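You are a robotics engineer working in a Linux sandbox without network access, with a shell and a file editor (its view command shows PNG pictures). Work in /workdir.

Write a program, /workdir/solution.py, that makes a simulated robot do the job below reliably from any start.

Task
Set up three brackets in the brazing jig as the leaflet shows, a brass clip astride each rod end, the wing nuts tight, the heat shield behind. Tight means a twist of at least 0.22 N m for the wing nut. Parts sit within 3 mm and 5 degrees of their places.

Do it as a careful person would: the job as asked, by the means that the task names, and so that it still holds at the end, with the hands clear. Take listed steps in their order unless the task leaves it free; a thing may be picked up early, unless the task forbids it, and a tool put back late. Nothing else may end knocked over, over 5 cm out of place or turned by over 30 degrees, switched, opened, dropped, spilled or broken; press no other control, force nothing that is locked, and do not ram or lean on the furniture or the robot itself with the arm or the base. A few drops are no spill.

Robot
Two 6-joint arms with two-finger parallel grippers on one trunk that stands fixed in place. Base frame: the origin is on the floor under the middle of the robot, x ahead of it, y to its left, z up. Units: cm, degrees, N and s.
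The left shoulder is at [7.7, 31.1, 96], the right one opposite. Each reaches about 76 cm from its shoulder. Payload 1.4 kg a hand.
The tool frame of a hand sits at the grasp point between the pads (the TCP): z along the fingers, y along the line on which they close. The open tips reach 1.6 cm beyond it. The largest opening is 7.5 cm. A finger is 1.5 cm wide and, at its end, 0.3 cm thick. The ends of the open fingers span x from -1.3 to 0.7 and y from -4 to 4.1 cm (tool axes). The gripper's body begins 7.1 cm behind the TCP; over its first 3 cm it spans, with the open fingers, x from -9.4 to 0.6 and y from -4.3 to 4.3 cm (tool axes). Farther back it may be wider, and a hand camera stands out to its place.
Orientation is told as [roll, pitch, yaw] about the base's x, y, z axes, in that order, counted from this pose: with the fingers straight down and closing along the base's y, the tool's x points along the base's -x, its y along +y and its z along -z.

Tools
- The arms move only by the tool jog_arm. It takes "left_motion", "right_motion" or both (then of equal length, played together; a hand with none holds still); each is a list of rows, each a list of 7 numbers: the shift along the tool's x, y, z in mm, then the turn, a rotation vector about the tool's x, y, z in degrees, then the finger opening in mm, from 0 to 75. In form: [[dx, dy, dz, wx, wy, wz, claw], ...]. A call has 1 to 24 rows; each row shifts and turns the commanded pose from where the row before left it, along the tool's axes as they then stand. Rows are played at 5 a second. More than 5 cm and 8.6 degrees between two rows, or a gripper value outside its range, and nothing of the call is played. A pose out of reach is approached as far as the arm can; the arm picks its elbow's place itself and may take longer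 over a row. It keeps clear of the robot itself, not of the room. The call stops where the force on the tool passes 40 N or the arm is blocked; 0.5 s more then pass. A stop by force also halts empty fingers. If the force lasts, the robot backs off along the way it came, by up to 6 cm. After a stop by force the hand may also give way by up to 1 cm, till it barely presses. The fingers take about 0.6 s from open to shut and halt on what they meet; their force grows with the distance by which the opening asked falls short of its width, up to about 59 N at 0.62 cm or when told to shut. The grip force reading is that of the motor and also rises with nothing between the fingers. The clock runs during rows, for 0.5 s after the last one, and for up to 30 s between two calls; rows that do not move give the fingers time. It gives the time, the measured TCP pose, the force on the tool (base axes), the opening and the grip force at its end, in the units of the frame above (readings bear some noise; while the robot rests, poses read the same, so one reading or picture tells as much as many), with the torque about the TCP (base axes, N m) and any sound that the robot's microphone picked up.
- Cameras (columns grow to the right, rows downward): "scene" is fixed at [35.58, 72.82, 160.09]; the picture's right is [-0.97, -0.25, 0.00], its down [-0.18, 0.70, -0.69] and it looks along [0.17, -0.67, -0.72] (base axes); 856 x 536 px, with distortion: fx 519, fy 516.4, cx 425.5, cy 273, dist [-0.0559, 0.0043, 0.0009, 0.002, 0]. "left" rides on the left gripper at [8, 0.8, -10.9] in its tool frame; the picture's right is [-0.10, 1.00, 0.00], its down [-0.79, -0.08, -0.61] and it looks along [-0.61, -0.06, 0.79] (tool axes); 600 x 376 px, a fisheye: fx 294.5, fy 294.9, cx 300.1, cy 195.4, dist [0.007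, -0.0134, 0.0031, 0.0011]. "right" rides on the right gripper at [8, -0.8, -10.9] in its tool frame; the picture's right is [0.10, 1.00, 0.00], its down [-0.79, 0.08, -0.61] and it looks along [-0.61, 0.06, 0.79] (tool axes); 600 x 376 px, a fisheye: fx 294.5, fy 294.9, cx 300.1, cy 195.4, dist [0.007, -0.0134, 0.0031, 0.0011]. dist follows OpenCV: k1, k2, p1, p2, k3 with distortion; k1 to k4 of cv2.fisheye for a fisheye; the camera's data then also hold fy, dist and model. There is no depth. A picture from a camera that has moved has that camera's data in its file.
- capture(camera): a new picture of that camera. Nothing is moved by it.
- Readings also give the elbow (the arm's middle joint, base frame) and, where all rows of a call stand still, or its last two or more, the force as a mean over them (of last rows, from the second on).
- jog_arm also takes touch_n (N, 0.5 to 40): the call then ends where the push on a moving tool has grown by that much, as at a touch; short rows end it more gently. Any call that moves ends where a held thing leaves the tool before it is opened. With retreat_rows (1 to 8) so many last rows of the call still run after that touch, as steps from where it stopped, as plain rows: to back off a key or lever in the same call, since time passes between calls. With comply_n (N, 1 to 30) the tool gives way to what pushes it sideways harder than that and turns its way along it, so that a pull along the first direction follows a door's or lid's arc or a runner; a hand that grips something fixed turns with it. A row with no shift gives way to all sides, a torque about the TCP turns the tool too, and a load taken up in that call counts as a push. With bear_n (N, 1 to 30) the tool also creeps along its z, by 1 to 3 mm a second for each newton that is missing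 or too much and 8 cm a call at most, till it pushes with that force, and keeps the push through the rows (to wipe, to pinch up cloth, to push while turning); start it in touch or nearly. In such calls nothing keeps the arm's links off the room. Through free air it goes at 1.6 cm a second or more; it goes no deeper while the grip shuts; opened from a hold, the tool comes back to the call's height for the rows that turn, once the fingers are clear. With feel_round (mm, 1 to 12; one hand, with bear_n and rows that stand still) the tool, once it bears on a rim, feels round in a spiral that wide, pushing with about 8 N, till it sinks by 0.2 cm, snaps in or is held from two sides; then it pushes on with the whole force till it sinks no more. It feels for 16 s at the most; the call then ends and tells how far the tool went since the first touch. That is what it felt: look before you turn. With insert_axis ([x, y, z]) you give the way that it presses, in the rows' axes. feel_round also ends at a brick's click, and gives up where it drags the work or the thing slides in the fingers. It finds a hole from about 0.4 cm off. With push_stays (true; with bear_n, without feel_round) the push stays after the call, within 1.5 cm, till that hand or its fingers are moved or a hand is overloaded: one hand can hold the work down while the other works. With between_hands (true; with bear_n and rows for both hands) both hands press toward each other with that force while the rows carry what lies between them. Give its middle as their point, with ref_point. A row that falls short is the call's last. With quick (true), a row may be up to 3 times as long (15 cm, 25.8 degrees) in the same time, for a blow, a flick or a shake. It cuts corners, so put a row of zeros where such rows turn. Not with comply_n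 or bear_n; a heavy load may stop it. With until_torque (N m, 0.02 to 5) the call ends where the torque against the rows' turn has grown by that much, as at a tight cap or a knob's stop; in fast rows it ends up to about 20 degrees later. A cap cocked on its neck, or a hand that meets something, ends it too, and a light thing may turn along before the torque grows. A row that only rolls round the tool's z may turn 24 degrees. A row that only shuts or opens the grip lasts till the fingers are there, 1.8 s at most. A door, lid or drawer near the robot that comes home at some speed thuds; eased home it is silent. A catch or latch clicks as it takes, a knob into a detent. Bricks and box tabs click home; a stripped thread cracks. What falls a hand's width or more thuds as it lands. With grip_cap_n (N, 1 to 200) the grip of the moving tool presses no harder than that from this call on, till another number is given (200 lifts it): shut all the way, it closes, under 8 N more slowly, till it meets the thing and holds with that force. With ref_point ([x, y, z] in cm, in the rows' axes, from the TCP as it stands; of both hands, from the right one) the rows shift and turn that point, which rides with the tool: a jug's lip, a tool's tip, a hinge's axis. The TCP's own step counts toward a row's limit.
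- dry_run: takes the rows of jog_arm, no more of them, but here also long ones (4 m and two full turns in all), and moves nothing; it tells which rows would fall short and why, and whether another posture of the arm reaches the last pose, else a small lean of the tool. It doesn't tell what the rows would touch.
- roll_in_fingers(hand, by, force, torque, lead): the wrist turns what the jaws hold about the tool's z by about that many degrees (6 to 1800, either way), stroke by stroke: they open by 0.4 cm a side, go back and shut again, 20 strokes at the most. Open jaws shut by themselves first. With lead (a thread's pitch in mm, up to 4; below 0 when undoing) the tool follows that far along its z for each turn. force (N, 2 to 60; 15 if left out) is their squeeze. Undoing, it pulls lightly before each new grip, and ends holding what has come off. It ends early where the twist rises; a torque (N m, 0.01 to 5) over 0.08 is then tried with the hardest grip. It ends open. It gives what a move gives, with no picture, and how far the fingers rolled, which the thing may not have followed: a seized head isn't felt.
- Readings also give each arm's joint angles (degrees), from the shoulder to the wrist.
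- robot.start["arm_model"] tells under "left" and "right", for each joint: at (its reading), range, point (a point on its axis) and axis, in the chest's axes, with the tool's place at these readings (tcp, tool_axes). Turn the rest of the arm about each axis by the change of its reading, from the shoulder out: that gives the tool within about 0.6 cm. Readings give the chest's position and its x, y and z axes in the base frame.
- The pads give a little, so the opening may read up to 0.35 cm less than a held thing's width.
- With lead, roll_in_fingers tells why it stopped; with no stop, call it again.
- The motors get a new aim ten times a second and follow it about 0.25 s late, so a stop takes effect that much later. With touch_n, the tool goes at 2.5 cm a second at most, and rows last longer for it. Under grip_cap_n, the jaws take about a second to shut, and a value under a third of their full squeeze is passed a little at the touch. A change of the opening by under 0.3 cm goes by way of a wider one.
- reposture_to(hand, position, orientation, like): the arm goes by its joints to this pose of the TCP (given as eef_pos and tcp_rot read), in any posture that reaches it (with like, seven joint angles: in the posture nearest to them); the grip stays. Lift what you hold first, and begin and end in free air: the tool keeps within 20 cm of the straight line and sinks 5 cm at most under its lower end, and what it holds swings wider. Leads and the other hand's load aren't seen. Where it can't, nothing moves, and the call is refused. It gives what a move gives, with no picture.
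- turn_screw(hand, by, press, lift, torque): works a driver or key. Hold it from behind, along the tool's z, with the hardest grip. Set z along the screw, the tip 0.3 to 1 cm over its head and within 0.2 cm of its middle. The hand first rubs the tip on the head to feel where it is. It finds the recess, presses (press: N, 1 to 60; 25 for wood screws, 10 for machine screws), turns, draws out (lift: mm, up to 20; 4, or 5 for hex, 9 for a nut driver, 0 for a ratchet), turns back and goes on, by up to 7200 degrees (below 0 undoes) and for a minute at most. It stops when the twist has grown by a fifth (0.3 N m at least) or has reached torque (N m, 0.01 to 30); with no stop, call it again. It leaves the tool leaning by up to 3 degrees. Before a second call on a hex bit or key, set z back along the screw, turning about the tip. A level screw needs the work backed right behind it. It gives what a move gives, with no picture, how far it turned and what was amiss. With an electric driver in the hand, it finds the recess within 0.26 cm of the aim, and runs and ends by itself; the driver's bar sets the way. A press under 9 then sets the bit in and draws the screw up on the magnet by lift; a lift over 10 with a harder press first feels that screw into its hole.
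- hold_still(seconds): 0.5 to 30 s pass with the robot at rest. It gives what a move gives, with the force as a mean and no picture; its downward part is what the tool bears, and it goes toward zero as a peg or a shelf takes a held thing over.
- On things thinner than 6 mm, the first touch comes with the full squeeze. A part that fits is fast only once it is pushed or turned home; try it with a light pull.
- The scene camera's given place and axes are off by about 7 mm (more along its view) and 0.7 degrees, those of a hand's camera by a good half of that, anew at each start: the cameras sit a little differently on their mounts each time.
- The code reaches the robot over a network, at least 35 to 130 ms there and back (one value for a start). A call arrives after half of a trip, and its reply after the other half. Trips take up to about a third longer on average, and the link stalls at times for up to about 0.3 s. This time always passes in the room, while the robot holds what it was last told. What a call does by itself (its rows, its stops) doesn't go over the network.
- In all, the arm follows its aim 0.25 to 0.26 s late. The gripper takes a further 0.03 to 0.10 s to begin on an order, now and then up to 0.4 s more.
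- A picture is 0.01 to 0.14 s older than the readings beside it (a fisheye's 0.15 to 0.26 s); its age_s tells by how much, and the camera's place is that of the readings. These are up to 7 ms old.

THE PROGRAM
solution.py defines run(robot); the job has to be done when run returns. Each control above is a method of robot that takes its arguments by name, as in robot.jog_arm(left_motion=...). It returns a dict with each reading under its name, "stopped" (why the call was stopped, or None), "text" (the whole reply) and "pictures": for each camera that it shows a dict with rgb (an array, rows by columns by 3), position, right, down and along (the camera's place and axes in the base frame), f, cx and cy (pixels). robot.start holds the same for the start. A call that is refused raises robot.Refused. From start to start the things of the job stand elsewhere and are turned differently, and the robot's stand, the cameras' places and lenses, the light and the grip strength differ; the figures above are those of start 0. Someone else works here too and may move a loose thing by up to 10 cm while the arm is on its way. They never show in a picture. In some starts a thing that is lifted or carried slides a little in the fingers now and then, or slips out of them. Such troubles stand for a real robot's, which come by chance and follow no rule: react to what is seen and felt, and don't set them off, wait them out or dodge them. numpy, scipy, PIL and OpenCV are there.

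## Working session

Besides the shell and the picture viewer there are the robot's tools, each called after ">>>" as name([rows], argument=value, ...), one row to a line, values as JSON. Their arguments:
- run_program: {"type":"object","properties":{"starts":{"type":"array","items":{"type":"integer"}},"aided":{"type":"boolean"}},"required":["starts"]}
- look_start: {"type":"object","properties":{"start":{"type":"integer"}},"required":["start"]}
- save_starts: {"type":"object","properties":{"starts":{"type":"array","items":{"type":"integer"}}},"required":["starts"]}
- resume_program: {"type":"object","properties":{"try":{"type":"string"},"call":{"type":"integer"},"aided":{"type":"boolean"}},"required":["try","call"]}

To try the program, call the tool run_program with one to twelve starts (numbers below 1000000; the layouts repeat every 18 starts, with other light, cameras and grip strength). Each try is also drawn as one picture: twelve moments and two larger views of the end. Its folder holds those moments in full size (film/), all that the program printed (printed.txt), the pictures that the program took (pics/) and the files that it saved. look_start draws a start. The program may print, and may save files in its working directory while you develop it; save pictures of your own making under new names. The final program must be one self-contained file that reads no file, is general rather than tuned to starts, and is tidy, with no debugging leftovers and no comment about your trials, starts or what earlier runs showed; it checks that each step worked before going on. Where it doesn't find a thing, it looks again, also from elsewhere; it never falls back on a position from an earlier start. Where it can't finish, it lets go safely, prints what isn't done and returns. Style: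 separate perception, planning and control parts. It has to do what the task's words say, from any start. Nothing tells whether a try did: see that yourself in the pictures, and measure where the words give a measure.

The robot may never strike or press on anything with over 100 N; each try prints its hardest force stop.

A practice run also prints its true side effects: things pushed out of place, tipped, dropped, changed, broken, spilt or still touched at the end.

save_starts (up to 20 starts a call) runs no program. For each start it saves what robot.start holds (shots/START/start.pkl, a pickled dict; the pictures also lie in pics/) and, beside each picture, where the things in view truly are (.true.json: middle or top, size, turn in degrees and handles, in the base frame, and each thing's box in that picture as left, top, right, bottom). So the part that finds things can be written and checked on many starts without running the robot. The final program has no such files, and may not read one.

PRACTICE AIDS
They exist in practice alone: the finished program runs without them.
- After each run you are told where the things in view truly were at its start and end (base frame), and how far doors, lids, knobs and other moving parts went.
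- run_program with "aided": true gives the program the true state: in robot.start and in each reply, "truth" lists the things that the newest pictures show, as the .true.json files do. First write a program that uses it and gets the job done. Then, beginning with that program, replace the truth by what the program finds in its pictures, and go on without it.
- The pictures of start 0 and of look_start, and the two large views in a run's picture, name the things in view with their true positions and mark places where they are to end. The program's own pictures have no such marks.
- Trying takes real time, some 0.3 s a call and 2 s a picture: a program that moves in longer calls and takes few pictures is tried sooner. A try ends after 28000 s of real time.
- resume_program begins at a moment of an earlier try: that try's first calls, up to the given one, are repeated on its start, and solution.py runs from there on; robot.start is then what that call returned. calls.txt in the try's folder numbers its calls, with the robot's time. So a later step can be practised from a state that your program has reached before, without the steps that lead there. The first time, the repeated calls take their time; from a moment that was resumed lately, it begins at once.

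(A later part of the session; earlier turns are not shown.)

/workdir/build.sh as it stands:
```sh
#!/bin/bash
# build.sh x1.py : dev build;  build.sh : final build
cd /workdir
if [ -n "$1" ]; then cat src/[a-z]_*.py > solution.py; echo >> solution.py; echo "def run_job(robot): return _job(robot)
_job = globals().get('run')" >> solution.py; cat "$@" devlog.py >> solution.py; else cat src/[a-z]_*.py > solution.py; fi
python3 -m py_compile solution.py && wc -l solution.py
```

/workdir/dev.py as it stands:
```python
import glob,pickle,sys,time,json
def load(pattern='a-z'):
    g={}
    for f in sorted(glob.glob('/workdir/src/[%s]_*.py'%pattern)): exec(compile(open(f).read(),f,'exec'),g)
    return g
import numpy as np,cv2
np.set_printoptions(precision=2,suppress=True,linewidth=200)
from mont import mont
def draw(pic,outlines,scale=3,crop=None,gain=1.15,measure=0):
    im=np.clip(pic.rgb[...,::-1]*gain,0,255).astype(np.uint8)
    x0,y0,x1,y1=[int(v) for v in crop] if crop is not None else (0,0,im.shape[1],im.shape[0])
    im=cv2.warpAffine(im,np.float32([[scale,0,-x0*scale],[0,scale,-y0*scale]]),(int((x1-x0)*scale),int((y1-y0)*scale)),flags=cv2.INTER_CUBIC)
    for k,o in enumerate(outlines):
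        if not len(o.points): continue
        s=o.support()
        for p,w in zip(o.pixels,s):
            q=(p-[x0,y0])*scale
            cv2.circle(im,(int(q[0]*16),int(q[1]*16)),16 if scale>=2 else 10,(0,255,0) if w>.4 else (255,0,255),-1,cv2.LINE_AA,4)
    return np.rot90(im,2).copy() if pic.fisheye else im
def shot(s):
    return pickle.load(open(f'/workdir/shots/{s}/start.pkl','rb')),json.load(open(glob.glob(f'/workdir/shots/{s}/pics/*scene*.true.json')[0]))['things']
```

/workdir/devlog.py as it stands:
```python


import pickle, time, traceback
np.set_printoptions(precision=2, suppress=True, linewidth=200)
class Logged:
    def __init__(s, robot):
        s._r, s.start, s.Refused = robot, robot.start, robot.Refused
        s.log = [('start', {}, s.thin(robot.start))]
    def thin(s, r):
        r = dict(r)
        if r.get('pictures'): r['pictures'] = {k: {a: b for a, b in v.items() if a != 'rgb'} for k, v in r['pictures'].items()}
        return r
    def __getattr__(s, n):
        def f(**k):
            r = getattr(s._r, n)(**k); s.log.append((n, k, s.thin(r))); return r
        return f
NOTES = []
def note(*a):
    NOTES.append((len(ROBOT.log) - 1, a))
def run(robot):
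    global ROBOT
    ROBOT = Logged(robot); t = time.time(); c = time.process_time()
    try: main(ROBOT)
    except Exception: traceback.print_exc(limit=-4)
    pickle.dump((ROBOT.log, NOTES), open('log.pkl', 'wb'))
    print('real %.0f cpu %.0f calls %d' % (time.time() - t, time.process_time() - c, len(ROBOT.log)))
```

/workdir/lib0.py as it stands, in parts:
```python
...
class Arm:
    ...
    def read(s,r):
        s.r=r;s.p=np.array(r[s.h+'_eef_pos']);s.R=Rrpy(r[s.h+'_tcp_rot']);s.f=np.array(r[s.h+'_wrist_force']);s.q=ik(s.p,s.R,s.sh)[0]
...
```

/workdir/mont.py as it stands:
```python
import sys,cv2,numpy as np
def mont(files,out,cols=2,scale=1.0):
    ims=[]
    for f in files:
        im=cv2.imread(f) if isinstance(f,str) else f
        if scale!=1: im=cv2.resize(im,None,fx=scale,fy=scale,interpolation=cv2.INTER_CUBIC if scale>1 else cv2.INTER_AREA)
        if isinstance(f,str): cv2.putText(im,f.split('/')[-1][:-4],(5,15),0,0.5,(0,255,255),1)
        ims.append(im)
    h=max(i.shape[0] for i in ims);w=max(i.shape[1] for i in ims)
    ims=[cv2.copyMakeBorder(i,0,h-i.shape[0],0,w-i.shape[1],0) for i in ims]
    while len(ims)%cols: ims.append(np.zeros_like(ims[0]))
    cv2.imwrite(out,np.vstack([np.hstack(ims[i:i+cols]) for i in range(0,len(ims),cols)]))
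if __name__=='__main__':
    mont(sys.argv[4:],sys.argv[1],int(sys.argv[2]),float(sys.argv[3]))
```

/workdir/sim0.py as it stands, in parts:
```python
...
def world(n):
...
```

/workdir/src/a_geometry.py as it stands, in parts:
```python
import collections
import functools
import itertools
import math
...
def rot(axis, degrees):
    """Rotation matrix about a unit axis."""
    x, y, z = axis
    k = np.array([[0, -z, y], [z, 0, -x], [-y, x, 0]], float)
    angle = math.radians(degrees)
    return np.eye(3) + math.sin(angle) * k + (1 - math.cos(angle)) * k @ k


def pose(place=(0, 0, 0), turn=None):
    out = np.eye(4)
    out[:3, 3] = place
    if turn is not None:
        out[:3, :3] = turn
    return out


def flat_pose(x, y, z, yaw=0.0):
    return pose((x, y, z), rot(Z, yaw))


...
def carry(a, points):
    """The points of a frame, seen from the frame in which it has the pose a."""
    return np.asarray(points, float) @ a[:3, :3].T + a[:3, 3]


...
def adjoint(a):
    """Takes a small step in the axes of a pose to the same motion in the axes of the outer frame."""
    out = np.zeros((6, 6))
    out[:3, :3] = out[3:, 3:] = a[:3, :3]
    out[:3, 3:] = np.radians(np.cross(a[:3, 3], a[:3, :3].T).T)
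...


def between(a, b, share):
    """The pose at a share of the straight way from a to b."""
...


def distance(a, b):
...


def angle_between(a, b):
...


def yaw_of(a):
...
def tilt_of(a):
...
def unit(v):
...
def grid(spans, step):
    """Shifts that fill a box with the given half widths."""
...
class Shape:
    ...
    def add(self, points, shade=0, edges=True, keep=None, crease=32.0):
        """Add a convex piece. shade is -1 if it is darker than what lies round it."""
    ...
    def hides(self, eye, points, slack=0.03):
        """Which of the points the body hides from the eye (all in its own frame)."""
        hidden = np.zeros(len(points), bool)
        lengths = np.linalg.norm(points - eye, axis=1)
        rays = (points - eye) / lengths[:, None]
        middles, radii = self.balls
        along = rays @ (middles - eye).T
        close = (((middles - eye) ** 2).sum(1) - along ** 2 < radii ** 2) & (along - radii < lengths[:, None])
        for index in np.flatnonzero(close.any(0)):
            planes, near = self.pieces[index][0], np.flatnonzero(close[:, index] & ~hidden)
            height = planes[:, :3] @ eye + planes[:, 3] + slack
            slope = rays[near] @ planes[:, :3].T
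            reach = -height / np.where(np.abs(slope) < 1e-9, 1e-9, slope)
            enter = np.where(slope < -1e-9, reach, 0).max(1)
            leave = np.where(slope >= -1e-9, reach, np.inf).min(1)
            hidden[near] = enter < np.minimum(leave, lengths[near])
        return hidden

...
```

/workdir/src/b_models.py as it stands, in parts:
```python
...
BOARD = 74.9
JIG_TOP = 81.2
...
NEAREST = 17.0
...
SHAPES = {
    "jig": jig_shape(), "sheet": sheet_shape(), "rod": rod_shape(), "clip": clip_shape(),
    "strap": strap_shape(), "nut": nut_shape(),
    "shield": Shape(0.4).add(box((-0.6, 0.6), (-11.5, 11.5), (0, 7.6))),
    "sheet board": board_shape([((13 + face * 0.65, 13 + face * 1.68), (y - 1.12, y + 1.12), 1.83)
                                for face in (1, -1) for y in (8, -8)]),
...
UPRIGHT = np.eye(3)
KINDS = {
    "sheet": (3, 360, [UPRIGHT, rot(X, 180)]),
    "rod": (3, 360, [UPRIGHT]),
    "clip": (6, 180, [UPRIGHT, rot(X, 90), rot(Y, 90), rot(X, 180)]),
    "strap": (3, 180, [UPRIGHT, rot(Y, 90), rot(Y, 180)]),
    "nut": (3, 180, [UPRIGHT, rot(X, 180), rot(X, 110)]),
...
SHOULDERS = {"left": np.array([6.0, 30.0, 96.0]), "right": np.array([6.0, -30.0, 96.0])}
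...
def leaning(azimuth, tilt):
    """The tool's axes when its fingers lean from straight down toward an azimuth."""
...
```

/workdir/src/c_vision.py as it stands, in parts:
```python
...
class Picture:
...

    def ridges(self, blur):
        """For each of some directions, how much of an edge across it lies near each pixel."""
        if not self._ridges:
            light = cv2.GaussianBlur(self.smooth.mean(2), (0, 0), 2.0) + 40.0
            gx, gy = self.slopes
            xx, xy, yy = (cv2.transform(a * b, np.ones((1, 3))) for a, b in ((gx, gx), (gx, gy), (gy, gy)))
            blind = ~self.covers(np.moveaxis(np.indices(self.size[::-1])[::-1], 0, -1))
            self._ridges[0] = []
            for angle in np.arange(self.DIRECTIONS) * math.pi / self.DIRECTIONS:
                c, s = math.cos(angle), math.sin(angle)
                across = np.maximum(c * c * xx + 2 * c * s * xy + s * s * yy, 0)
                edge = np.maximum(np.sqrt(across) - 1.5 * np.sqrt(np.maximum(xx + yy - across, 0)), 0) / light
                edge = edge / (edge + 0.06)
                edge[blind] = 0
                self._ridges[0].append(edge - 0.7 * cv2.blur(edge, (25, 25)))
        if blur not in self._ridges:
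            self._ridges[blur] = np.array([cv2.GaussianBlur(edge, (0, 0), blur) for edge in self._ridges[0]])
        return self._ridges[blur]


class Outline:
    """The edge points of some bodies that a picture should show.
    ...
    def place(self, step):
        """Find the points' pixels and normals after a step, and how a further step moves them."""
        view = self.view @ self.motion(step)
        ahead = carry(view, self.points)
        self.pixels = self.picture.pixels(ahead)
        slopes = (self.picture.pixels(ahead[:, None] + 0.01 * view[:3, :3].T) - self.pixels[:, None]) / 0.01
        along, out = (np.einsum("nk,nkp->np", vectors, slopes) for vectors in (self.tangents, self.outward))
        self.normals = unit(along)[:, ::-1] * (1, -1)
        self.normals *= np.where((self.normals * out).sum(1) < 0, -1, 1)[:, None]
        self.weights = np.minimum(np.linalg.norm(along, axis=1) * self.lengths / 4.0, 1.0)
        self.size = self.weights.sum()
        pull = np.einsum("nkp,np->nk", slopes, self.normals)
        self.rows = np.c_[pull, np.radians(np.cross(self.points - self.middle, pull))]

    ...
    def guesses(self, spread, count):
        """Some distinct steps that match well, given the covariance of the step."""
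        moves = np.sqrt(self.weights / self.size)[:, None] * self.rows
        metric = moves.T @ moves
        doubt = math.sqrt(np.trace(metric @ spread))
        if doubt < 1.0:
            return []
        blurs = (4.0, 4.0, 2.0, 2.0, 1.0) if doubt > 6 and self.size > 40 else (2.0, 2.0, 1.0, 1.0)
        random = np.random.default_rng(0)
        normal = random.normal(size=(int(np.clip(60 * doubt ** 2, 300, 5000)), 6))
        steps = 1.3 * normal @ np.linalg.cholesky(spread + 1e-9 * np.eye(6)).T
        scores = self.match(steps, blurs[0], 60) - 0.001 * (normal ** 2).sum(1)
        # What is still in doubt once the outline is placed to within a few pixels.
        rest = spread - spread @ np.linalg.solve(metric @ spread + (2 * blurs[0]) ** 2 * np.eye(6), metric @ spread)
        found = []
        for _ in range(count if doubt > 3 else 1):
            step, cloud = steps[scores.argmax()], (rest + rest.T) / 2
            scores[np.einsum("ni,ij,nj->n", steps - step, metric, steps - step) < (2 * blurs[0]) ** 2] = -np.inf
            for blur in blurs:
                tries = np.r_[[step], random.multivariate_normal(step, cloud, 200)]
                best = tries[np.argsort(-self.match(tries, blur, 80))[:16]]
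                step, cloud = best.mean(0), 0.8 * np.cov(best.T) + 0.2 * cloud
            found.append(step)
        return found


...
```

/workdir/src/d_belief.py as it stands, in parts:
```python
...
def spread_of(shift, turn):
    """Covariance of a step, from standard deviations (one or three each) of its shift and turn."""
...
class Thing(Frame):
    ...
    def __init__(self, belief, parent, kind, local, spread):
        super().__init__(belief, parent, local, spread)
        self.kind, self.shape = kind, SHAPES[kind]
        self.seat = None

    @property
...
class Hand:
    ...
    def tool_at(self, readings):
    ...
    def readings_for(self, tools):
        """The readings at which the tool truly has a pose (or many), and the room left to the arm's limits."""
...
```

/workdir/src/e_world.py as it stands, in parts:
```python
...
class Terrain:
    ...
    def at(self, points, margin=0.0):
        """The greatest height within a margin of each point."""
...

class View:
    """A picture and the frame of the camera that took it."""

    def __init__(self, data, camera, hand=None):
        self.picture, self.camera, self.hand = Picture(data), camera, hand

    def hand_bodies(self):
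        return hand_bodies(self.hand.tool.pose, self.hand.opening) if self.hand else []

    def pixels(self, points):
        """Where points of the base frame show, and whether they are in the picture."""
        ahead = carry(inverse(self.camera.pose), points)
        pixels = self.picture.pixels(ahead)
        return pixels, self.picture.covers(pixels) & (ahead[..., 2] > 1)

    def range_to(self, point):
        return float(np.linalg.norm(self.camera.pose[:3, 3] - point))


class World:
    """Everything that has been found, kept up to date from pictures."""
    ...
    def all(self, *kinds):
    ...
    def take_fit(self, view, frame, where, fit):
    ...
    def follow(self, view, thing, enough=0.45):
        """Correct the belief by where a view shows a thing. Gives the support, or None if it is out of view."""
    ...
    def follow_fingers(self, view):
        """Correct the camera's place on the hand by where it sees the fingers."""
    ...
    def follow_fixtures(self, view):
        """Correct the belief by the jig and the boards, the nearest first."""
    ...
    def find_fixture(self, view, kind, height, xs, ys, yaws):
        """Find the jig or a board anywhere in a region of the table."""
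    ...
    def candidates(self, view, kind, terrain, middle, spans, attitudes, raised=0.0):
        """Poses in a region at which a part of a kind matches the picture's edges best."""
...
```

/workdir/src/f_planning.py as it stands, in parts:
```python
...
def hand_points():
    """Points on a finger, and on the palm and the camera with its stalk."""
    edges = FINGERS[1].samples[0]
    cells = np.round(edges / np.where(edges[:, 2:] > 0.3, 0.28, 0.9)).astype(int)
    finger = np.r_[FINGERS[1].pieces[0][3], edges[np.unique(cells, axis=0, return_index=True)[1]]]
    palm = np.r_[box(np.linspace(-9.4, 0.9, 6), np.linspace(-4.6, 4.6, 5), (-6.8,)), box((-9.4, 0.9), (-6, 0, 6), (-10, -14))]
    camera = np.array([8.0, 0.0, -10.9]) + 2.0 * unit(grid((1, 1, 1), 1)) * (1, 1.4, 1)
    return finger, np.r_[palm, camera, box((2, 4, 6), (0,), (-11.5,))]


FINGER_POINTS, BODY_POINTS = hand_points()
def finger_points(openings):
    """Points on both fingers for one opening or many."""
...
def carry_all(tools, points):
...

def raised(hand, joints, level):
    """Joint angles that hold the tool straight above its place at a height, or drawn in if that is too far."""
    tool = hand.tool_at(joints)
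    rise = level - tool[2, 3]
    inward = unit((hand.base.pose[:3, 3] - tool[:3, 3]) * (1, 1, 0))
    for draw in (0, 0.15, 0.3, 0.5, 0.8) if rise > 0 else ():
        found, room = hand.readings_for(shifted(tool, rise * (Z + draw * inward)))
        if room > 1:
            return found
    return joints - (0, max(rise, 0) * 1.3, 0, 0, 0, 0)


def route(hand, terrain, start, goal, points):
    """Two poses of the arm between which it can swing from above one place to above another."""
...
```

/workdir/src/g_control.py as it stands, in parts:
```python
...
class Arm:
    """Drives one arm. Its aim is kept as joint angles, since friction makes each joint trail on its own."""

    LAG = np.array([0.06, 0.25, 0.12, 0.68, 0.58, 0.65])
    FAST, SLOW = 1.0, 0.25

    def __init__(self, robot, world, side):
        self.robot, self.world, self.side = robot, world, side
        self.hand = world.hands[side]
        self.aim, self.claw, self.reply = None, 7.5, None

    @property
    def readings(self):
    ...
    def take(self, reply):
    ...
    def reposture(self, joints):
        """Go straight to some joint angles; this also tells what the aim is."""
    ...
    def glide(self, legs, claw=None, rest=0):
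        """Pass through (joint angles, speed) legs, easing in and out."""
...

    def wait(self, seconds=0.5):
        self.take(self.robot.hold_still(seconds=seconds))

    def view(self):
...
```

```bash
cd /workdir && mkdir -p bak && cp -r src bak/src_0745 && python3 - <<'EOF'
import re
def sub(f,a,b,c=1):
    s=open(f).read(); assert a in s,(f,a); open(f,'w').write(s.replace(a,b,c))
f='src/a_geometry.py'
sub(f,'import collections\n','import collections\nimport copy\n')
sub(f,'hidden[near] = enter < np.minimum(leave, lengths[near])','hidden[near] = enter < np.minimum(leave, lengths[near] + 5 * min(slack, 0))')
f='src/c_vision.py'
sub(f,'''    def ridges(self, blur):''','''    def without(self, strokes):
        """The picture with its edges wiped out along some strokes (pairs of pixels)."""
        mask, rest = np.ones(self.rgb.shape[:2], np.uint8), copy.copy(self)
        cv2.polylines(mask, list(np.rint(strokes).astype(np.int32)), False, 0, 3)
        rest.slopes, rest._ridges = [slope * mask[..., None] for slope in self.slopes], {}
        return rest

    def ridges(self, blur):''')
sub(f,'''        self.weights = np.minimum(np.linalg.norm(along, axis=1) * self.lengths / 4.0, 1.0)
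''','''        self.strokes = self.pixels[:, None] + (along * self.lengths[:, None])[:, None] * [[-0.5], [0.5]]
        self.weights = np.minimum(np.linalg.norm(along, axis=1) * self.lengths / 4.0, 1.0)
''')
f='src/f_planning.py'
sub(f,'''    camera = np.array([8.0, 0.0, -10.9]) + 2.0 * unit(grid((1, 1, 1), 1)) * (1, 1.4, 1)
''','''    camera = np.array([8.6, 0.0, -11.7]) + grid((1, 1, 1), 1) * (1.1, 1.9, 1.1) @ rot(Y, 38)
''')
f='src/e_world.py'
s=open(f).read()
s+='''
    def unexplained(self, view, without=()):
        """A view with the edges of the fingers and of all known things wiped out."""
        bodies = [thing.body for thing in self.things if thing not in without] + view.hand_bodies()[:2]
        hiding = [thing.body for thing in without] + view.hand_bodies()[2:]
        rest = copy.copy(view)
        rest.picture = view.picture.without(Outline(view.picture, view.camera.pose, bodies, hiding).strokes)
        return rest

    def sightings(self, view, kind, middle, spans, attitudes, without=(), tries=10):
        """Fits of parts of a kind in a region that no known thing explains, the best first, with their poses."""
        shape, terrain, rest = SHAPES[kind], self.terrain(without), self.unexplained(view, without)
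        found = []
        for raised in (0.9, 0.0) if kind == "sheet" and len(attitudes) > 1 else (0.9 * (kind == "sheet"),):
            tried = []
            for _, _, where in self.candidates(rest, kind, terrain, middle, spans, attitudes, raised):
                if len(tried) < tries and not any(alike(kind, where, other, 0.3 + 0.1 * shape.radius, 25) for other in tried):
                    tried.append(where)
            for where in tried:
                where = where if raised else terrain.rest(shape, where)
                fit = self.fit(rest, where, [(shape, where)], lying_spread(where, 0.3, 8.0), without, 0)
                if fit is not None and fit.merit > 0:
                    found.append((fit, where))
        return sorted(found, key=lambda pair: -pair[0].merit)

    def discover(self, view, kind, middle, spans, attitudes):
        """Add the parts of a kind that a view shows in a region."""
        added = []
        for fit, where in self.sightings(view, kind, middle, spans, attitudes):
            centre = carry(where @ fit.motion, SHAPES[kind].middle)
            crowded = any(np.linalg.norm(other.centre - centre) < 1.2 * other.shape.radius for other in self.all(kind))
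            if fit.merit > 0.55 and not crowded:
                added.append(self.add(kind, where, lying_spread(where, 3.0, 20.0)))
                self.take_fit(view, added[-1], where, fit)
                added[-1].merits.append(fit.merit)
        return added
'''
s=s.replace('''class View:''','''def alike(kind, a, b, shift, turn):
    """Whether two poses of a part differ by less than a shift and a turn."""
    near = np.linalg.norm(carry(a, SHAPES[kind].middle) - carry(b, SHAPES[kind].middle)) < shift
    return near and any(angle_between(a @ flat_pose(0, 0, 0, yaw), b) < turn for yaw in range(0, 360, KINDS[kind][1]))


def lying_spread(where, shift, turn):
    """Covariance, in its own axes, of a part that may be shifted and turned on what it lies on."""
    to_own = adjoint(pose(turn=where[:3, :3].T))
    return to_own @ spread_of((shift, shift, 0.08), (1.5, 1.5, turn)) @ to_own.T


class View:''')
open(f,'w').write(s)
sub('src/d_belief.py','        self.seat = None\n','        self.seat, self.merits = None, []\n')
sub('src/c_vision.py','        if doubt < 1.0:\n','        if doubt < 1.0 or not count:\n')
s=open('src/f_planning.py').read()
s=s.replace('''def raised(hand''','''def viewpoint(hand, terrain, target, near, turn=0.0, level=0.0):
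    """A tool pose, not lower than a level, from which the camera sees a spot steeply and from about some way off."""
    mount, offset = hand.camera.local, target - hand.base.pose[:3, 3]
    tools, costs = [], []
    for swing, tilt, off in itertools.product((0, -20, 20, -40, 40), range(-10, 55, 5), (10, 20)):
        axes = leaning(math.degrees(math.atan2(offset[1], offset[0])) + swing, tilt)
        ray = axes @ mount[:3, :3] @ rot(X, off) @ Z
        for way in near + np.arange(0, 25, 2.0):
            tools.append(pose(target - way * ray - axes @ mount[:3, 3], axes))
            costs.append(way / near / math.sqrt(max(-ray[2], 0.1)) + abs(swing - turn) / 60 + off / 200)
    tools = np.array(tools)
    points = carry_all(tools, np.r_[finger_points(7.5), BODY_POINTS])
    clear = (points[..., 2] - np.maximum(terrain.at(points, 2.5) + 2.5, level)).min(1) > 0
    good = clear & (hand.readings_for(tools)[1] > 8) & (points[..., 0].min(1) > NEAREST + 3)
    return tools[np.where(good, costs, np.inf).argmin()] if good.any() else None


def raised(hand''')
open('src/f_planning.py','w').write(s)
s=open('src/g_control.py').read()
s=s.replace('''    def wait(self''','''    def biased(self, start, goal):
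        """The aim that brings the joints to a goal, as friction holds each back against its way."""
        share = np.clip((goal - start) / 0.25, -1, 1)
        return goal + share * self.LAG + (1 - np.abs(share)) * np.clip(self.aim - self.readings, -self.LAG, self.LAG)

    def line(self, start, tool, speed):
        """Legs that take the tool straight from where some readings have it to a pose."""
        first = self.hand.tool_at(start)
        count = math.ceil(max(distance(first, tool) / 4.0, 1))
        way = [start] + [self.hand.readings_for(between(first, tool, (k + 1) / count))[0] for k in range(count)]
        return [(self.biased(before, goal), speed) for before, goal in zip(way, way[1:])]

    def reach(self, tool, speed=SLOW, claw=None, rest=2):
        return self.glide(self.line(self.readings, tool, speed), claw, rest)

    def travel(self, tool, claw=None, terrain=None):
        """Rise, swing over everything and come down to a pose."""
        hand, goal = self.hand, self.hand.readings_for(tool)[0]
        held = [carry(thing.local, thing.shape.corners) for thing in self.world.things if thing.parent is hand.tool]
        points = np.concatenate([finger_points(hand.opening), finger_points(claw or hand.opening), BODY_POINTS, *held])
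        first, last = route(hand, terrain or self.world.terrain(), self.readings, goal, points)
        legs = self.line(self.readings, hand.tool_at(first), 0.6) + [(last, self.FAST)]
        if np.abs(last - goal).max() > 0.5:
            legs += self.line(last, tool, 0.5)
        else:
            legs[-1] = (self.biased(first, goal), self.FAST)
        return self.glide(legs, claw, rest=2)

    def park(self):
        """Go up and back, out of the other arm's way."""
        joints = self.PARKED * (1 if self.side == "left" else -1, 1, 1, 1, 1, 1)
        if self.aim is None:
            self.reposture(joints)
        elif np.abs(self.aim - joints).max() > 2:
            self.travel(self.hand.tool_at(joints))

    def wait(self''')
s=s.replace('''    FAST, SLOW''','''    PARKED = np.array([15.0, -25.0, 100.0, 75.0, 0.0, 0.0])
    FAST, SLOW''')
open('src/g_control.py','w').write(s)
EOF
cat > x2.py <<'EOF'
def main(robot):
    W=World(robot.start);A={s:Arm(robot,W,s) for s in SHOULDERS}
    for a in A.values(): a.park()
    T=W.terrain()
    for s,a in A.items():
        g=1 if s=='left' else -1
        spots=[((52,g*3,80),28,0,93),((50,g*34,75),28,0,93),((46,g*30,75),20,0,87),((58,g*38,75),20,0,87)]
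        if s=='right': spots+=[((36,-48,75),24,0,87),((36,-14,75),24,0,87),((56,-52,75),24,0,87),((72,-24,75),24,0,87)]
        spots+=[((52,0,82),20,0,90)]
        for p,near,turn,level in spots:
            t=viewpoint(a.hand,T,np.array(p,float),near,turn,level)
            if t is None: print('none',p);continue
            a.travel(t,7.5);a.wait();a.view();note('view',s,p)
        a.park()
EOF
./build.sh x2.py; python3 -c "
from dev import *
globals().update(load())
st,tr=shot(0);W=World(st);T=W.terrain()
for p,near,turn,level in [((52,-3,80),28,0,93),((50,-34,75),28,0,93),((46,-30,75),20,0,87),((58,-38,75),20,0,87),((36,-48,75),24,0,87),((36,-14,75),24,0,87),((56,-52,75),24,0,87),((72,-24,75),24,0,87),((52,0,82),20,0,90)]:
    t0=time.time();h=W.hands['right'];t=viewpoint(h,T,np.array(p,float),near,turn,level);e=(t@h.camera.local)[:3,3];d=e-p
    print(p,t[:3,3],'tilt %.0f range %.0f elev %.0f'%(180-tilt_of(t),np.linalg.norm(d),np.degrees(np.arcsin(d[2]/np.linalg.norm(d)))),h.readings_for(t)[0],'%.2f'%(time.time()-t0))
"
```

```text
1455 solution.py
(52, -3, 80) [48.13 -5.37 94.96] tilt 15 range 28 elev 57 [30.31 51.   37.35 76.65  0.03 -0.1 ] 0.09
(50, -34, 75) [ 45.81 -33.88  96.06] tilt 5 range 34 elev 67 [-5.55 35.21 62.15 77.64  0.03 -0.35] 0.05
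(46, -30, 75) [ 46.1  -30.02  88.72] tilt 0 range 26 elev 72 [-0.03 41.41 69.29 69.3   0.   -0.03] 0.05
(58, -38, 75) [ 53.51 -37.39  89.96] tilt 15 range 28 elev 57 [-8.85 45.67 58.39 60.94  0.03 -0.1 ] 0.04
(36, -48, 75) [ 36.07 -48.07  88.72] tilt 0 range 26 elev 72 [-31.    29.59  88.4   62.     0.    -0.03] 0.05
(36, -14, 75) [ 36.1  -13.97  88.72] tilt 0 range 26 elev 72 [28.04 27.46 91.63 60.9   0.   -0.04] 0.05
(56, -52, 75) [ 51.82 -50.25  89.96] tilt 15 range 28 elev 57 [-23.85  52.72  45.76  66.52   0.02  -0.09] 0.05
(72, -24, 75) [ 62.32 -25.02  89.63] tilt 30 range 30 elev 42 [ 5.04 53.15 48.78 48.07  0.08 -0.14] 0.06
(52, 0, 82) [50.14 -1.1  91.77] tilt 20 range 22 elev 52 [33.22 56.51 35.16 68.33 -0.04  0.1 ] 0.06
```

```bash
cd /workdir && ./build.sh x2.py && tail -5 x2.py
```

```text
1455 solution.py
        for p,near,turn,level in spots:
            t=viewpoint(a.hand,T,np.array(p,float),near,turn,level)
            if t is None: print('none',p);continue
            a.travel(t,7.5);a.wait();a.view();note('view',s,p)
        a.park()
```

>>> run_program(starts=[3,9,2,16])

```text
start 3: the program ran to its end; ended at 74 s after 46 calls; force stops 0; side effects: none; picture: runs/009_start3/film.png
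truly, at the start (base frame, cm): sheet offcut middle [38.5, 33.9, 75.9], turned -88.0 degrees; bent rod middle [57.5, -30.4, 76.2], turned -89.0 degrees; clamp strap middle [51.0, -56.6, 74.7], turned 161.0 degrees; brass clip middle [39.0, 24.6, 75.3], turned -90.0 degrees; brass clip middle [39.1, 19.8, 75.3], turned -97.0 degrees; sheet offcut middle [46.5, 34.0, 75.9], turned -93.0 degrees; bent rod middle [57.5, -38.6, 76.2], turned -92.0 degrees; clamp strap middle [67.9, -18.8, 74.7], turned -6.0 degrees; brass clip middle [46.5, 24.7, 75.3], turned -83.0 degrees; brass clip middle [46.6, 19.9, 75.3], turned -90.0 degrees; sheet offcut middle [54.5, 34.1, 75.9], turned -89.0 degrees; bent rod middle [57.5, -46.8, 76.2], turned -89.0 degrees; clamp strap middle [43.8, -50.2, 75.3], turned 90.0 degrees; brass clip middle [54.0, 24.7, 75.3], turned -76.0 degrees; brass clip middle [54.1, 20.0, 75.3], turned -83.0 degrees; heat shield middle [63.0, 29.0, 78.7], turned -90.0 degrees
truly, at the end (base frame, cm): sheet offcut middle [38.5, 33.9, 75.9], turned -88.0 degrees; bent rod middle [57.5, -30.4, 76.2], turned -89.0 degrees; clamp strap middle [51.0, -56.6, 74.7], turned 161.0 degrees; brass clip middle [39.0, 24.6, 75.3], turned -90.0 degrees; brass clip middle [39.1, 19.8, 75.3], turned -97.0 degrees; sheet offcut middle [46.5, 34.0, 75.9], turned -93.0 degrees; bent rod middle [57.5, -38.6, 76.2], turned -92.0 degrees; clamp strap middle [67.9, -18.8, 74.7], turned -6.0 degrees; brass clip middle [46.5, 24.7, 75.3], turned -83.0 degrees; brass clip middle [46.6, 19.9, 75.3], turned -90.0 degrees; sheet offcut middle [54.5, 34.1, 75.9], turned -89.0 degrees; bent rod middle [57.5, -46.8, 76.2], turned -89.0 degrees; clamp strap middle [43.8, -50.2, 75.3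], turned 90.0 degrees; brass clip middle [54.0, 24.7, 75.3], turned -76.0 degrees; brass clip middle [54.1, 20.0, 75.3], turned -83.0 degrees; heat shield middle [63.0, 29.0, 78.7], turned -90.0 degrees
real 94 cpu 2 calls 47

start 9: the program ran to its end; ended at 72 s after 46 calls; force stops 0; side effects: none; picture: runs/009_start9/film.png
truly, at the start (base frame, cm): sheet offcut middle [40.4, 33.6, 75.9], turned -89.0 degrees; bent rod middle [56.3, -29.5, 76.2], turned -86.0 degrees; clamp strap middle [36.7, -54.9, 74.7], turned -25.0 degrees; brass clip middle [40.7, 24.3, 75.3], turned -91.0 degrees; brass clip middle [40.6, 19.5, 75.3], turned -98.0 degrees; sheet offcut middle [48.3, 33.5, 75.9], turned -94.0 degrees; bent rod middle [56.8, -37.7, 76.2], turned -89.0 degrees; clamp strap middle [44.4, -35.4, 75.6], turned -88.0 degrees; brass clip middle [48.2, 24.2, 75.3], turned -84.0 degrees; brass clip middle [48.1, 19.4, 75.3], turned -91.0 degrees; sheet offcut middle [56.4, 33.4, 75.9], turned -90.0 degrees; bent rod middle [57.3, -45.9, 76.2], turned -85.0 degrees; clamp strap middle [67.4, -32.2, 75.0], turned -93.0 degrees; brass clip middle [55.7, 24.1, 75.3], turned -77.0 degrees; brass clip middle [55.6, 19.3, 75.3], turned -84.0 degrees; heat shield middle [64.8, 28.1, 78.7], turned -91.0 degrees
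truly, at the end (base frame, cm): sheet offcut middle [40.4, 33.6, 75.9], turned -89.0 degrees; bent rod middle [56.3, -29.5, 76.2], turned -86.0 degrees; clamp strap middle [36.7, -54.9, 74.7], turned -25.0 degrees; brass clip middle [40.7, 24.3, 75.3], turned -91.0 degrees; brass clip middle [40.6, 19.5, 75.3], turned -98.0 degrees; sheet offcut middle [48.3, 33.5, 75.9], turned -94.0 degrees; bent rod middle [56.8, -37.7, 76.2], turned -89.0 degrees; clamp strap middle [44.4, -35.4, 75.6], turned -88.0 degrees; brass clip middle [48.2, 24.2, 75.3], turned -84.0 degrees; brass clip middle [48.1, 19.4, 75.3], turned -91.0 degrees; sheet offcut middle [56.4, 33.4, 75.9], turned -90.0 degrees; bent rod middle [57.3, -45.9, 76.2], turned -85.0 degrees; clamp strap middle [67.4, -32.2, 75.0], turned -93.0 degrees; brass clip middle [55.7, 24.1, 75.3], turned -77.0 degrees; brass clip middle [55.6, 19.3, 75.3], turned -84.0 degrees; heat shield middle [64.8, 28.1, 78.7], turned -91.0 degrees
real 93 cpu 2 calls 47

start 2: the program ran to its end; ended at 72 s after 46 calls; force stops 0; side effects: none; picture: runs/009_start2/film.png
truly, at the start (base frame, cm): sheet offcut middle [31.5, 34.2, 75.9], turned -87.0 degrees; bent rod middle [51.2, -29.1, 76.2], turned -89.0 degrees; clamp strap middle [26.7, -35.3, 75.1], turned -91.0 degrees; brass clip middle [32.1, 25.0, 75.3], turned -89.0 degrees; brass clip middle [32.1, 20.2, 75.3], turned -96.0 degrees; sheet offcut middle [39.5, 34.3, 75.9], turned -92.0 degrees; bent rod middle [51.3, -37.3, 76.2], turned -92.0 degrees; clamp strap middle [30.2, -52.8, 74.7], turned -33.0 degrees; brass clip middle [39.6, 25.0, 75.3], turned -82.0 degrees; brass clip middle [39.6, 20.2, 75.3], turned -89.0 degrees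; sheet offcut middle [47.5, 34.4, 75.9], turned -88.0 degrees; bent rod middle [51.3, -45.5, 76.2], turned -88.0 degrees; clamp strap middle [64.5, -31.9, 74.7], turned -54.0 degrees; brass clip middle [47.1, 25.1, 75.3], turned -75.0 degrees; brass clip middle [47.1, 20.3, 75.3], turned -82.0 degrees; heat shield middle [56.0, 29.4, 78.7], turned -89.0 degrees
truly, at the end (base frame, cm): sheet offcut middle [31.5, 34.2, 75.9], turned -87.0 degrees; bent rod middle [51.2, -29.1, 76.2], turned -89.0 degrees; clamp strap middle [26.7, -35.3, 75.1], turned -91.0 degrees; brass clip middle [32.1, 25.0, 75.3], turned -89.0 degrees; brass clip middle [32.1, 20.2, 75.3], turned -96.0 degrees; sheet offcut middle [39.5, 34.3, 75.9], turned -92.0 degrees; bent rod middle [51.3, -37.3, 76.2], turned -92.0 degrees; clamp strap middle [30.2, -52.8, 74.7], turned -33.0 degrees; brass clip middle [39.6, 25.0, 75.3], turned -82.0 degrees; brass clip middle [39.6, 20.2, 75.3], turned -89.0 degrees; sheet offcut middle [47.5, 34.4, 75.9], turned -88.0 degrees; bent rod middle [51.3, -45.5, 76.2], turned -88.0 degrees; clamp strap middle [64.5, -31.9, 74.7], turned -54.0 degrees; brass clip middle [47.1, 25.1, 75.3], turned -75.0 degrees; brass clip middle [47.1, 20.3, 75.3], turned -82.0 degrees; heat shield middle [56.0, 29.4, 78.7], turned -89.0 degrees
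real 92 cpu 2 calls 47

start 16: the program ran to its end; ended at 74 s after 46 calls; force stops 0; side effects: none; picture: runs/009_start16/film.png
truly, at the start (base frame, cm): sheet offcut middle [47.3, 33.3, 75.9], turned -86.0 degrees; bent rod middle [68.9, -28.9, 76.2], turned -88.0 degrees; clamp strap middle [44.2, -8.7, 74.7], turned -77.0 degrees; brass clip middle [48.1, 24.0, 75.3], turned -88.0 degrees; brass clip middle [48.3, 19.2, 75.3], turned -95.0 degrees; sheet offcut middle [55.3, 33.5, 75.9], turned -91.0 degrees; bent rod middle [69.0, -37.1, 76.2], turned -91.0 degrees; clamp strap middle [78.6, -12.9, 74.7], turned -27.0 degrees; brass clip middle [55.6, 24.2, 75.3], turned -81.0 degrees; brass clip middle [55.8, 19.4, 75.3], turned -88.0 degrees; sheet offcut middle [63.3, 33.8, 75.9], turned -87.0 degrees; bent rod middle [69.1, -45.3, 76.2], turned -88.0 degrees; clamp strap middle [46.2, -54.6, 74.7], turned -49.0 degrees; brass clip middle [63.1, 24.4, 75.3], turned -74.0 degrees; brass clip middle [63.3, 19.7, 75.3], turned -81.0 degrees; heat shield middle [72.0, 28.9, 78.7], turned -88.0 degrees
truly, at the end (base frame, cm): sheet offcut middle [47.3, 33.3, 75.9], turned -86.0 degrees; bent rod middle [68.9, -28.9, 76.2], turned -88.0 degrees; clamp strap middle [44.2, -8.7, 74.7], turned -77.0 degrees; brass clip middle [48.1, 24.0, 75.3], turned -88.0 degrees; brass clip middle [48.3, 19.2, 75.3], turned -95.0 degrees; sheet offcut middle [55.3, 33.5, 75.9], turned -91.0 degrees; bent rod middle [69.0, -37.1, 76.2], turned -91.0 degrees; clamp strap middle [78.6, -12.9, 74.7], turned -27.0 degrees; brass clip middle [55.6, 24.2, 75.3], turned -81.0 degrees; brass clip middle [55.8, 19.4, 75.3], turned -88.0 degrees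; sheet offcut middle [63.3, 33.8, 75.9], turned -87.0 degrees; bent rod middle [69.1, -45.3, 76.2], turned -88.0 degrees; clamp strap middle [46.2, -54.6, 74.7], turned -49.0 degrees; brass clip middle [63.1, 24.4, 75.3], turned -74.0 degrees; brass clip middle [63.3, 19.7, 75.3], turned -81.0 degrees; heat shield middle [72.0, 28.9, 78.7], turned -88.0 degrees
real 94 cpu 2 calls 47
```

```bash
cd /workdir && cat >> dev.py <<'EOF'

def runlog(run):
    d=glob.glob('/workdir/runs/'+run+'*')[0];L,N=pickle.load(open(d+'/log.pkl','rb'));return d,L,N
def pic_of(d,L,i,cam):
    p=dict(L[i][2]['pictures'][cam]);f=glob.glob(d+'/pics/%03d_%s.png'%(i,cam))
    p['rgb']=cv2.imread(f[0])[...,::-1].copy();return p
def start_of(d,L):
    st=dict(L[0][2]);st['pictures']={k:dict(v,rgb=np.zeros((376,600,3),np.uint8)) for k,v in st['pictures'].items()};return st
EOF
cat > t6.py <<'EOF'
from dev import *
globals().update(load())
run=sys.argv[1];d,L,N=runlog(run);W=World(start_of(d,L));ims=[];seen={s:0 for s in SHOULDERS}
for i,(name,k,r) in enumerate(L):
    if 'left_eef_pos' in r:
        for h in W.hands.values(): h.take(r)
    if name!='capture': continue
    s=k['camera'];h=W.hands[s];v=View(pic_of(d,L,i,s),h.camera,h);t0=time.time();txt='%d %s fing %.2f'%(i,s,W.follow_fingers(v) or 0)
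    if not W.all('jig'): txt+=' jig %.2f'%W.find_fixture(v,'jig',JIG_TOP,(40,64),(-18,18),[0])
    else: txt+=' fix '+str(np.array([m or 0 for m in W.follow_fixtures(v)]))
    kind='sheet board' if s=='left' else 'rod board';g=1 if s=='left' else -1
    if seen[s]>=1:
        if not W.all(kind): txt+=' board %.2f'%(W.find_fixture(v,kind,BOARD,(40,64),(18,54) if g>0 else(-54,-18),[-4,0,4]) or 0)
        for th in W.all(*KINDS):
            m=W.follow(v,th)
            if m is not None: th.merits.append(m)
        B=W.all(kind)[0].pose
        if seen[s]<4:
          for kd,c,sp in ([('shield',(13,0,0),(1,1)),('sheet',(-3,4,0),(12,7)),('clip',(-3,0,0),(13,12))] if g>0 else [('rod',(7,0,0),(6,11)),('strap',(0,0,0),(16,12)),('nut',(-3,0,0),(13,12))]):
            t1=time.time();a=W.discover(v,kd,carry(B,c),sp,[UPRIGHT]);txt+=' %s %s %.1fs'%(kd,np.array([x.merits[0] for x in a]),time.time()-t1)
        if g<0: a=W.discover(v,'strap',np.array([52,-30,0]),(32,35),KINDS['strap'][2]);txt+=' straps %s'%np.array([x.merits[0] for x in a])
    seen[s]+=1;print(txt,'%.1fs'%(time.time()-t0),flush=True)
    ims.append(draw(v.picture,[Outline(v.picture,v.camera.pose,[t.body for t in W.things],v.hand_bodies())],1))
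for t in W.things: print(t.kind,t.centre,'%.0f %.0f'%(yaw_of(t.pose),tilt_of(t.pose)),np.array(t.merits))
mont(ims[1:4]+ims[6:12],'v/a.png',3)
EOF
python3 t6.py 009_start3
```

```text
Traceback (most recent call last):
  File "/workdir/t6.py", line 8, in <module>
    s=k['camera'];h=W.hands[s];v=View(pic_of(d,L,i,s),h.camera,h);t0=time.time();txt='%d %s fing %.2f'%(i,s,W.follow_fingers(v) or 0)
                                      ~~~~~~^^^^^^^^^
  File "/workdir/dev.py", line 27, in pic_of
    p['rgb']=cv2.imread(f[0])[...,::-1].copy();return p
                        ~^^^
IndexError: list index out of range
```

```bash
cd /workdir && ls runs/009_start3/pics | grep png | head -30 | tr '\n' ' '; head -8 runs/009_start3/calls.txt | cut -c1-150
```

```text
000_left.png 000_right.png 000_scene.png 006_left.png 010_left.png 013_left.png 017_left.png 021_left.png 026_right.png 030_right.png 033_right.png 037_right.png 041_right.png 044_right.png 048_right.png 052_right.png 055_right.png 1 1.2 s reposture_to
2 2.5 s reposture_to
3 6.8 s jog_arm
4 7.9 s hold_still
5 8.0 s capture
6 11.3 s jog_arm
7 12.4 s hold_still
8 12.5 s capture
```

```bash
cd /workdir && python3 - <<'EOF'
s=open('dev.py').read()
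s=s.replace("""f=glob.glob(d+'/pics/%03d_%s.png'%(i,cam))
    p['rgb']=cv2.imread(f[0])""","""n=sum(1 for l in L[:i] if cam in (l[2].get('pictures') or {}))
    f=sorted(glob.glob(d+'/pics/*_%s.png'%cam),key=lambda x:int(x.split('/')[-1].split('_')[0]))
    p['rgb']=cv2.imread(f[n])""")
open('dev.py','w').write(s)
EOF
python3 t6.py 009_start3
```

```text
5 left fing 0.84 jig 0.81 1.8s
8 left fing 0.95 fix [0.79] board 0.62 shield [] 0.4s sheet [0.89 0.87] 1.3s clip [0.71 0.69 0.61] 1.6s 4.3s
11 left fing 0.89 fix [0.67 0.79] shield [0.59] 0.4s sheet [0.59] 1.3s clip [0.67 0.62 0.57] 2.2s 4.0s
14 left fing 0.93 fix [0.87 0.83] shield [] 0.4s sheet [] 0.7s clip [] 1.1s 2.5s
17 left fing 0.84 fix [0.79 0.5 ] 0.3s
21 right fing 0.91 fix [0.82 0.42] 0.5s
24 right fing 0.85 fix [0.76 0.  ] board 0.77 rod [0.62 0.62 0.61] 2.4s strap [0.77] 0.7s nut [] 0.9s straps [0.88] 7.0s
27 right fing 0.78 fix [0.81 0.78 0.  ] rod [] 2.6s strap [] 0.6s nut [] 1.2s straps [] 7.1s
30 right fing 0.88 fix [0.75 0.8  0.  ] rod [] 2.4s strap [] 0.3s nut [] 0.7s straps [0.85] 6.0s
33 right fing 0.93 fix [0.77 0.84 0.  ] straps [0.72] 4.1s
36 right fing 0.90 fix [0.9  0.77 0.45] straps [] 0.6s
39 right fing 0.89 fix [0.75 0.   0.  ] straps [] 2.8s
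42 right fing 0.95 fix [0.98 0.81 0.  ] straps [] 1.1s
45 right fing 0.91 fix [0.78 0.   0.43] straps [] 1.1s
jig [50.4  -5.77 79.47] 0 0 []
sheet board [47.33 28.71 75.41] 1 0 []
sheet [46.07 33.86 75.93] -3 1 [0.89 0.91 0.79]
sheet [54.08 33.97 75.86] 1 1 [0.87 0.82 0.9  0.78]
clip [46.21 24.57 75.3 ] 13 0 [0.71 0.67 0.67]
clip [38.79 19.68 75.29] 0 0 [0.69 0.7  0.76 0.7 ]
clip [46.29 19.76 75.29] 10 0 [0.61 0.65 0.74 0.59]
shield [59.74 15.99 80.19] -0 36 [0.59 0.42 0.34 0.32 0.33 0.62]
sheet [38.28 33.82 75.94] -0 1 [0.59 0.64 0.6 ]
clip [38.68 24.08 75.33] 0 0 [0.67 0.56 0.39]
clip [53.55 24.78 75.31] 84 0 [0.62 0.43 0.3 ]
clip [53.78 19.75 75.32] 4 0 [0.57 0.64 0.66]
rod board [ 50.01 -38.8   74.98] 0 0 []
rod [ 57.99 -47.02  76.02] 4 7 [0.62 0.71 0.71 0.73 0.61]
rod [ 57.69 -38.91  76.28] -2 0 [0.62 0.78 0.75 0.69 0.68 0.73 0.43]
rod [ 57.66 -30.65  76.26] 1 1 [0.61 0.77 0.74 0.56 0.69 0.74 0.54]
strap [ 43.74 -50.43  75.25] 0 6 [0.77 0.85 0.87]
strap [ 50.97 -56.95  74.66] 71 1 [0.88 0.83 0.84 0.84 0.87]
strap [ 67.87 -18.95  74.66] 85 1 [0.85 0.68 0.7  0.91 0.65]
strap [ 66.32 -59.17  74.69] 54 0 [0.72 0.26]
```

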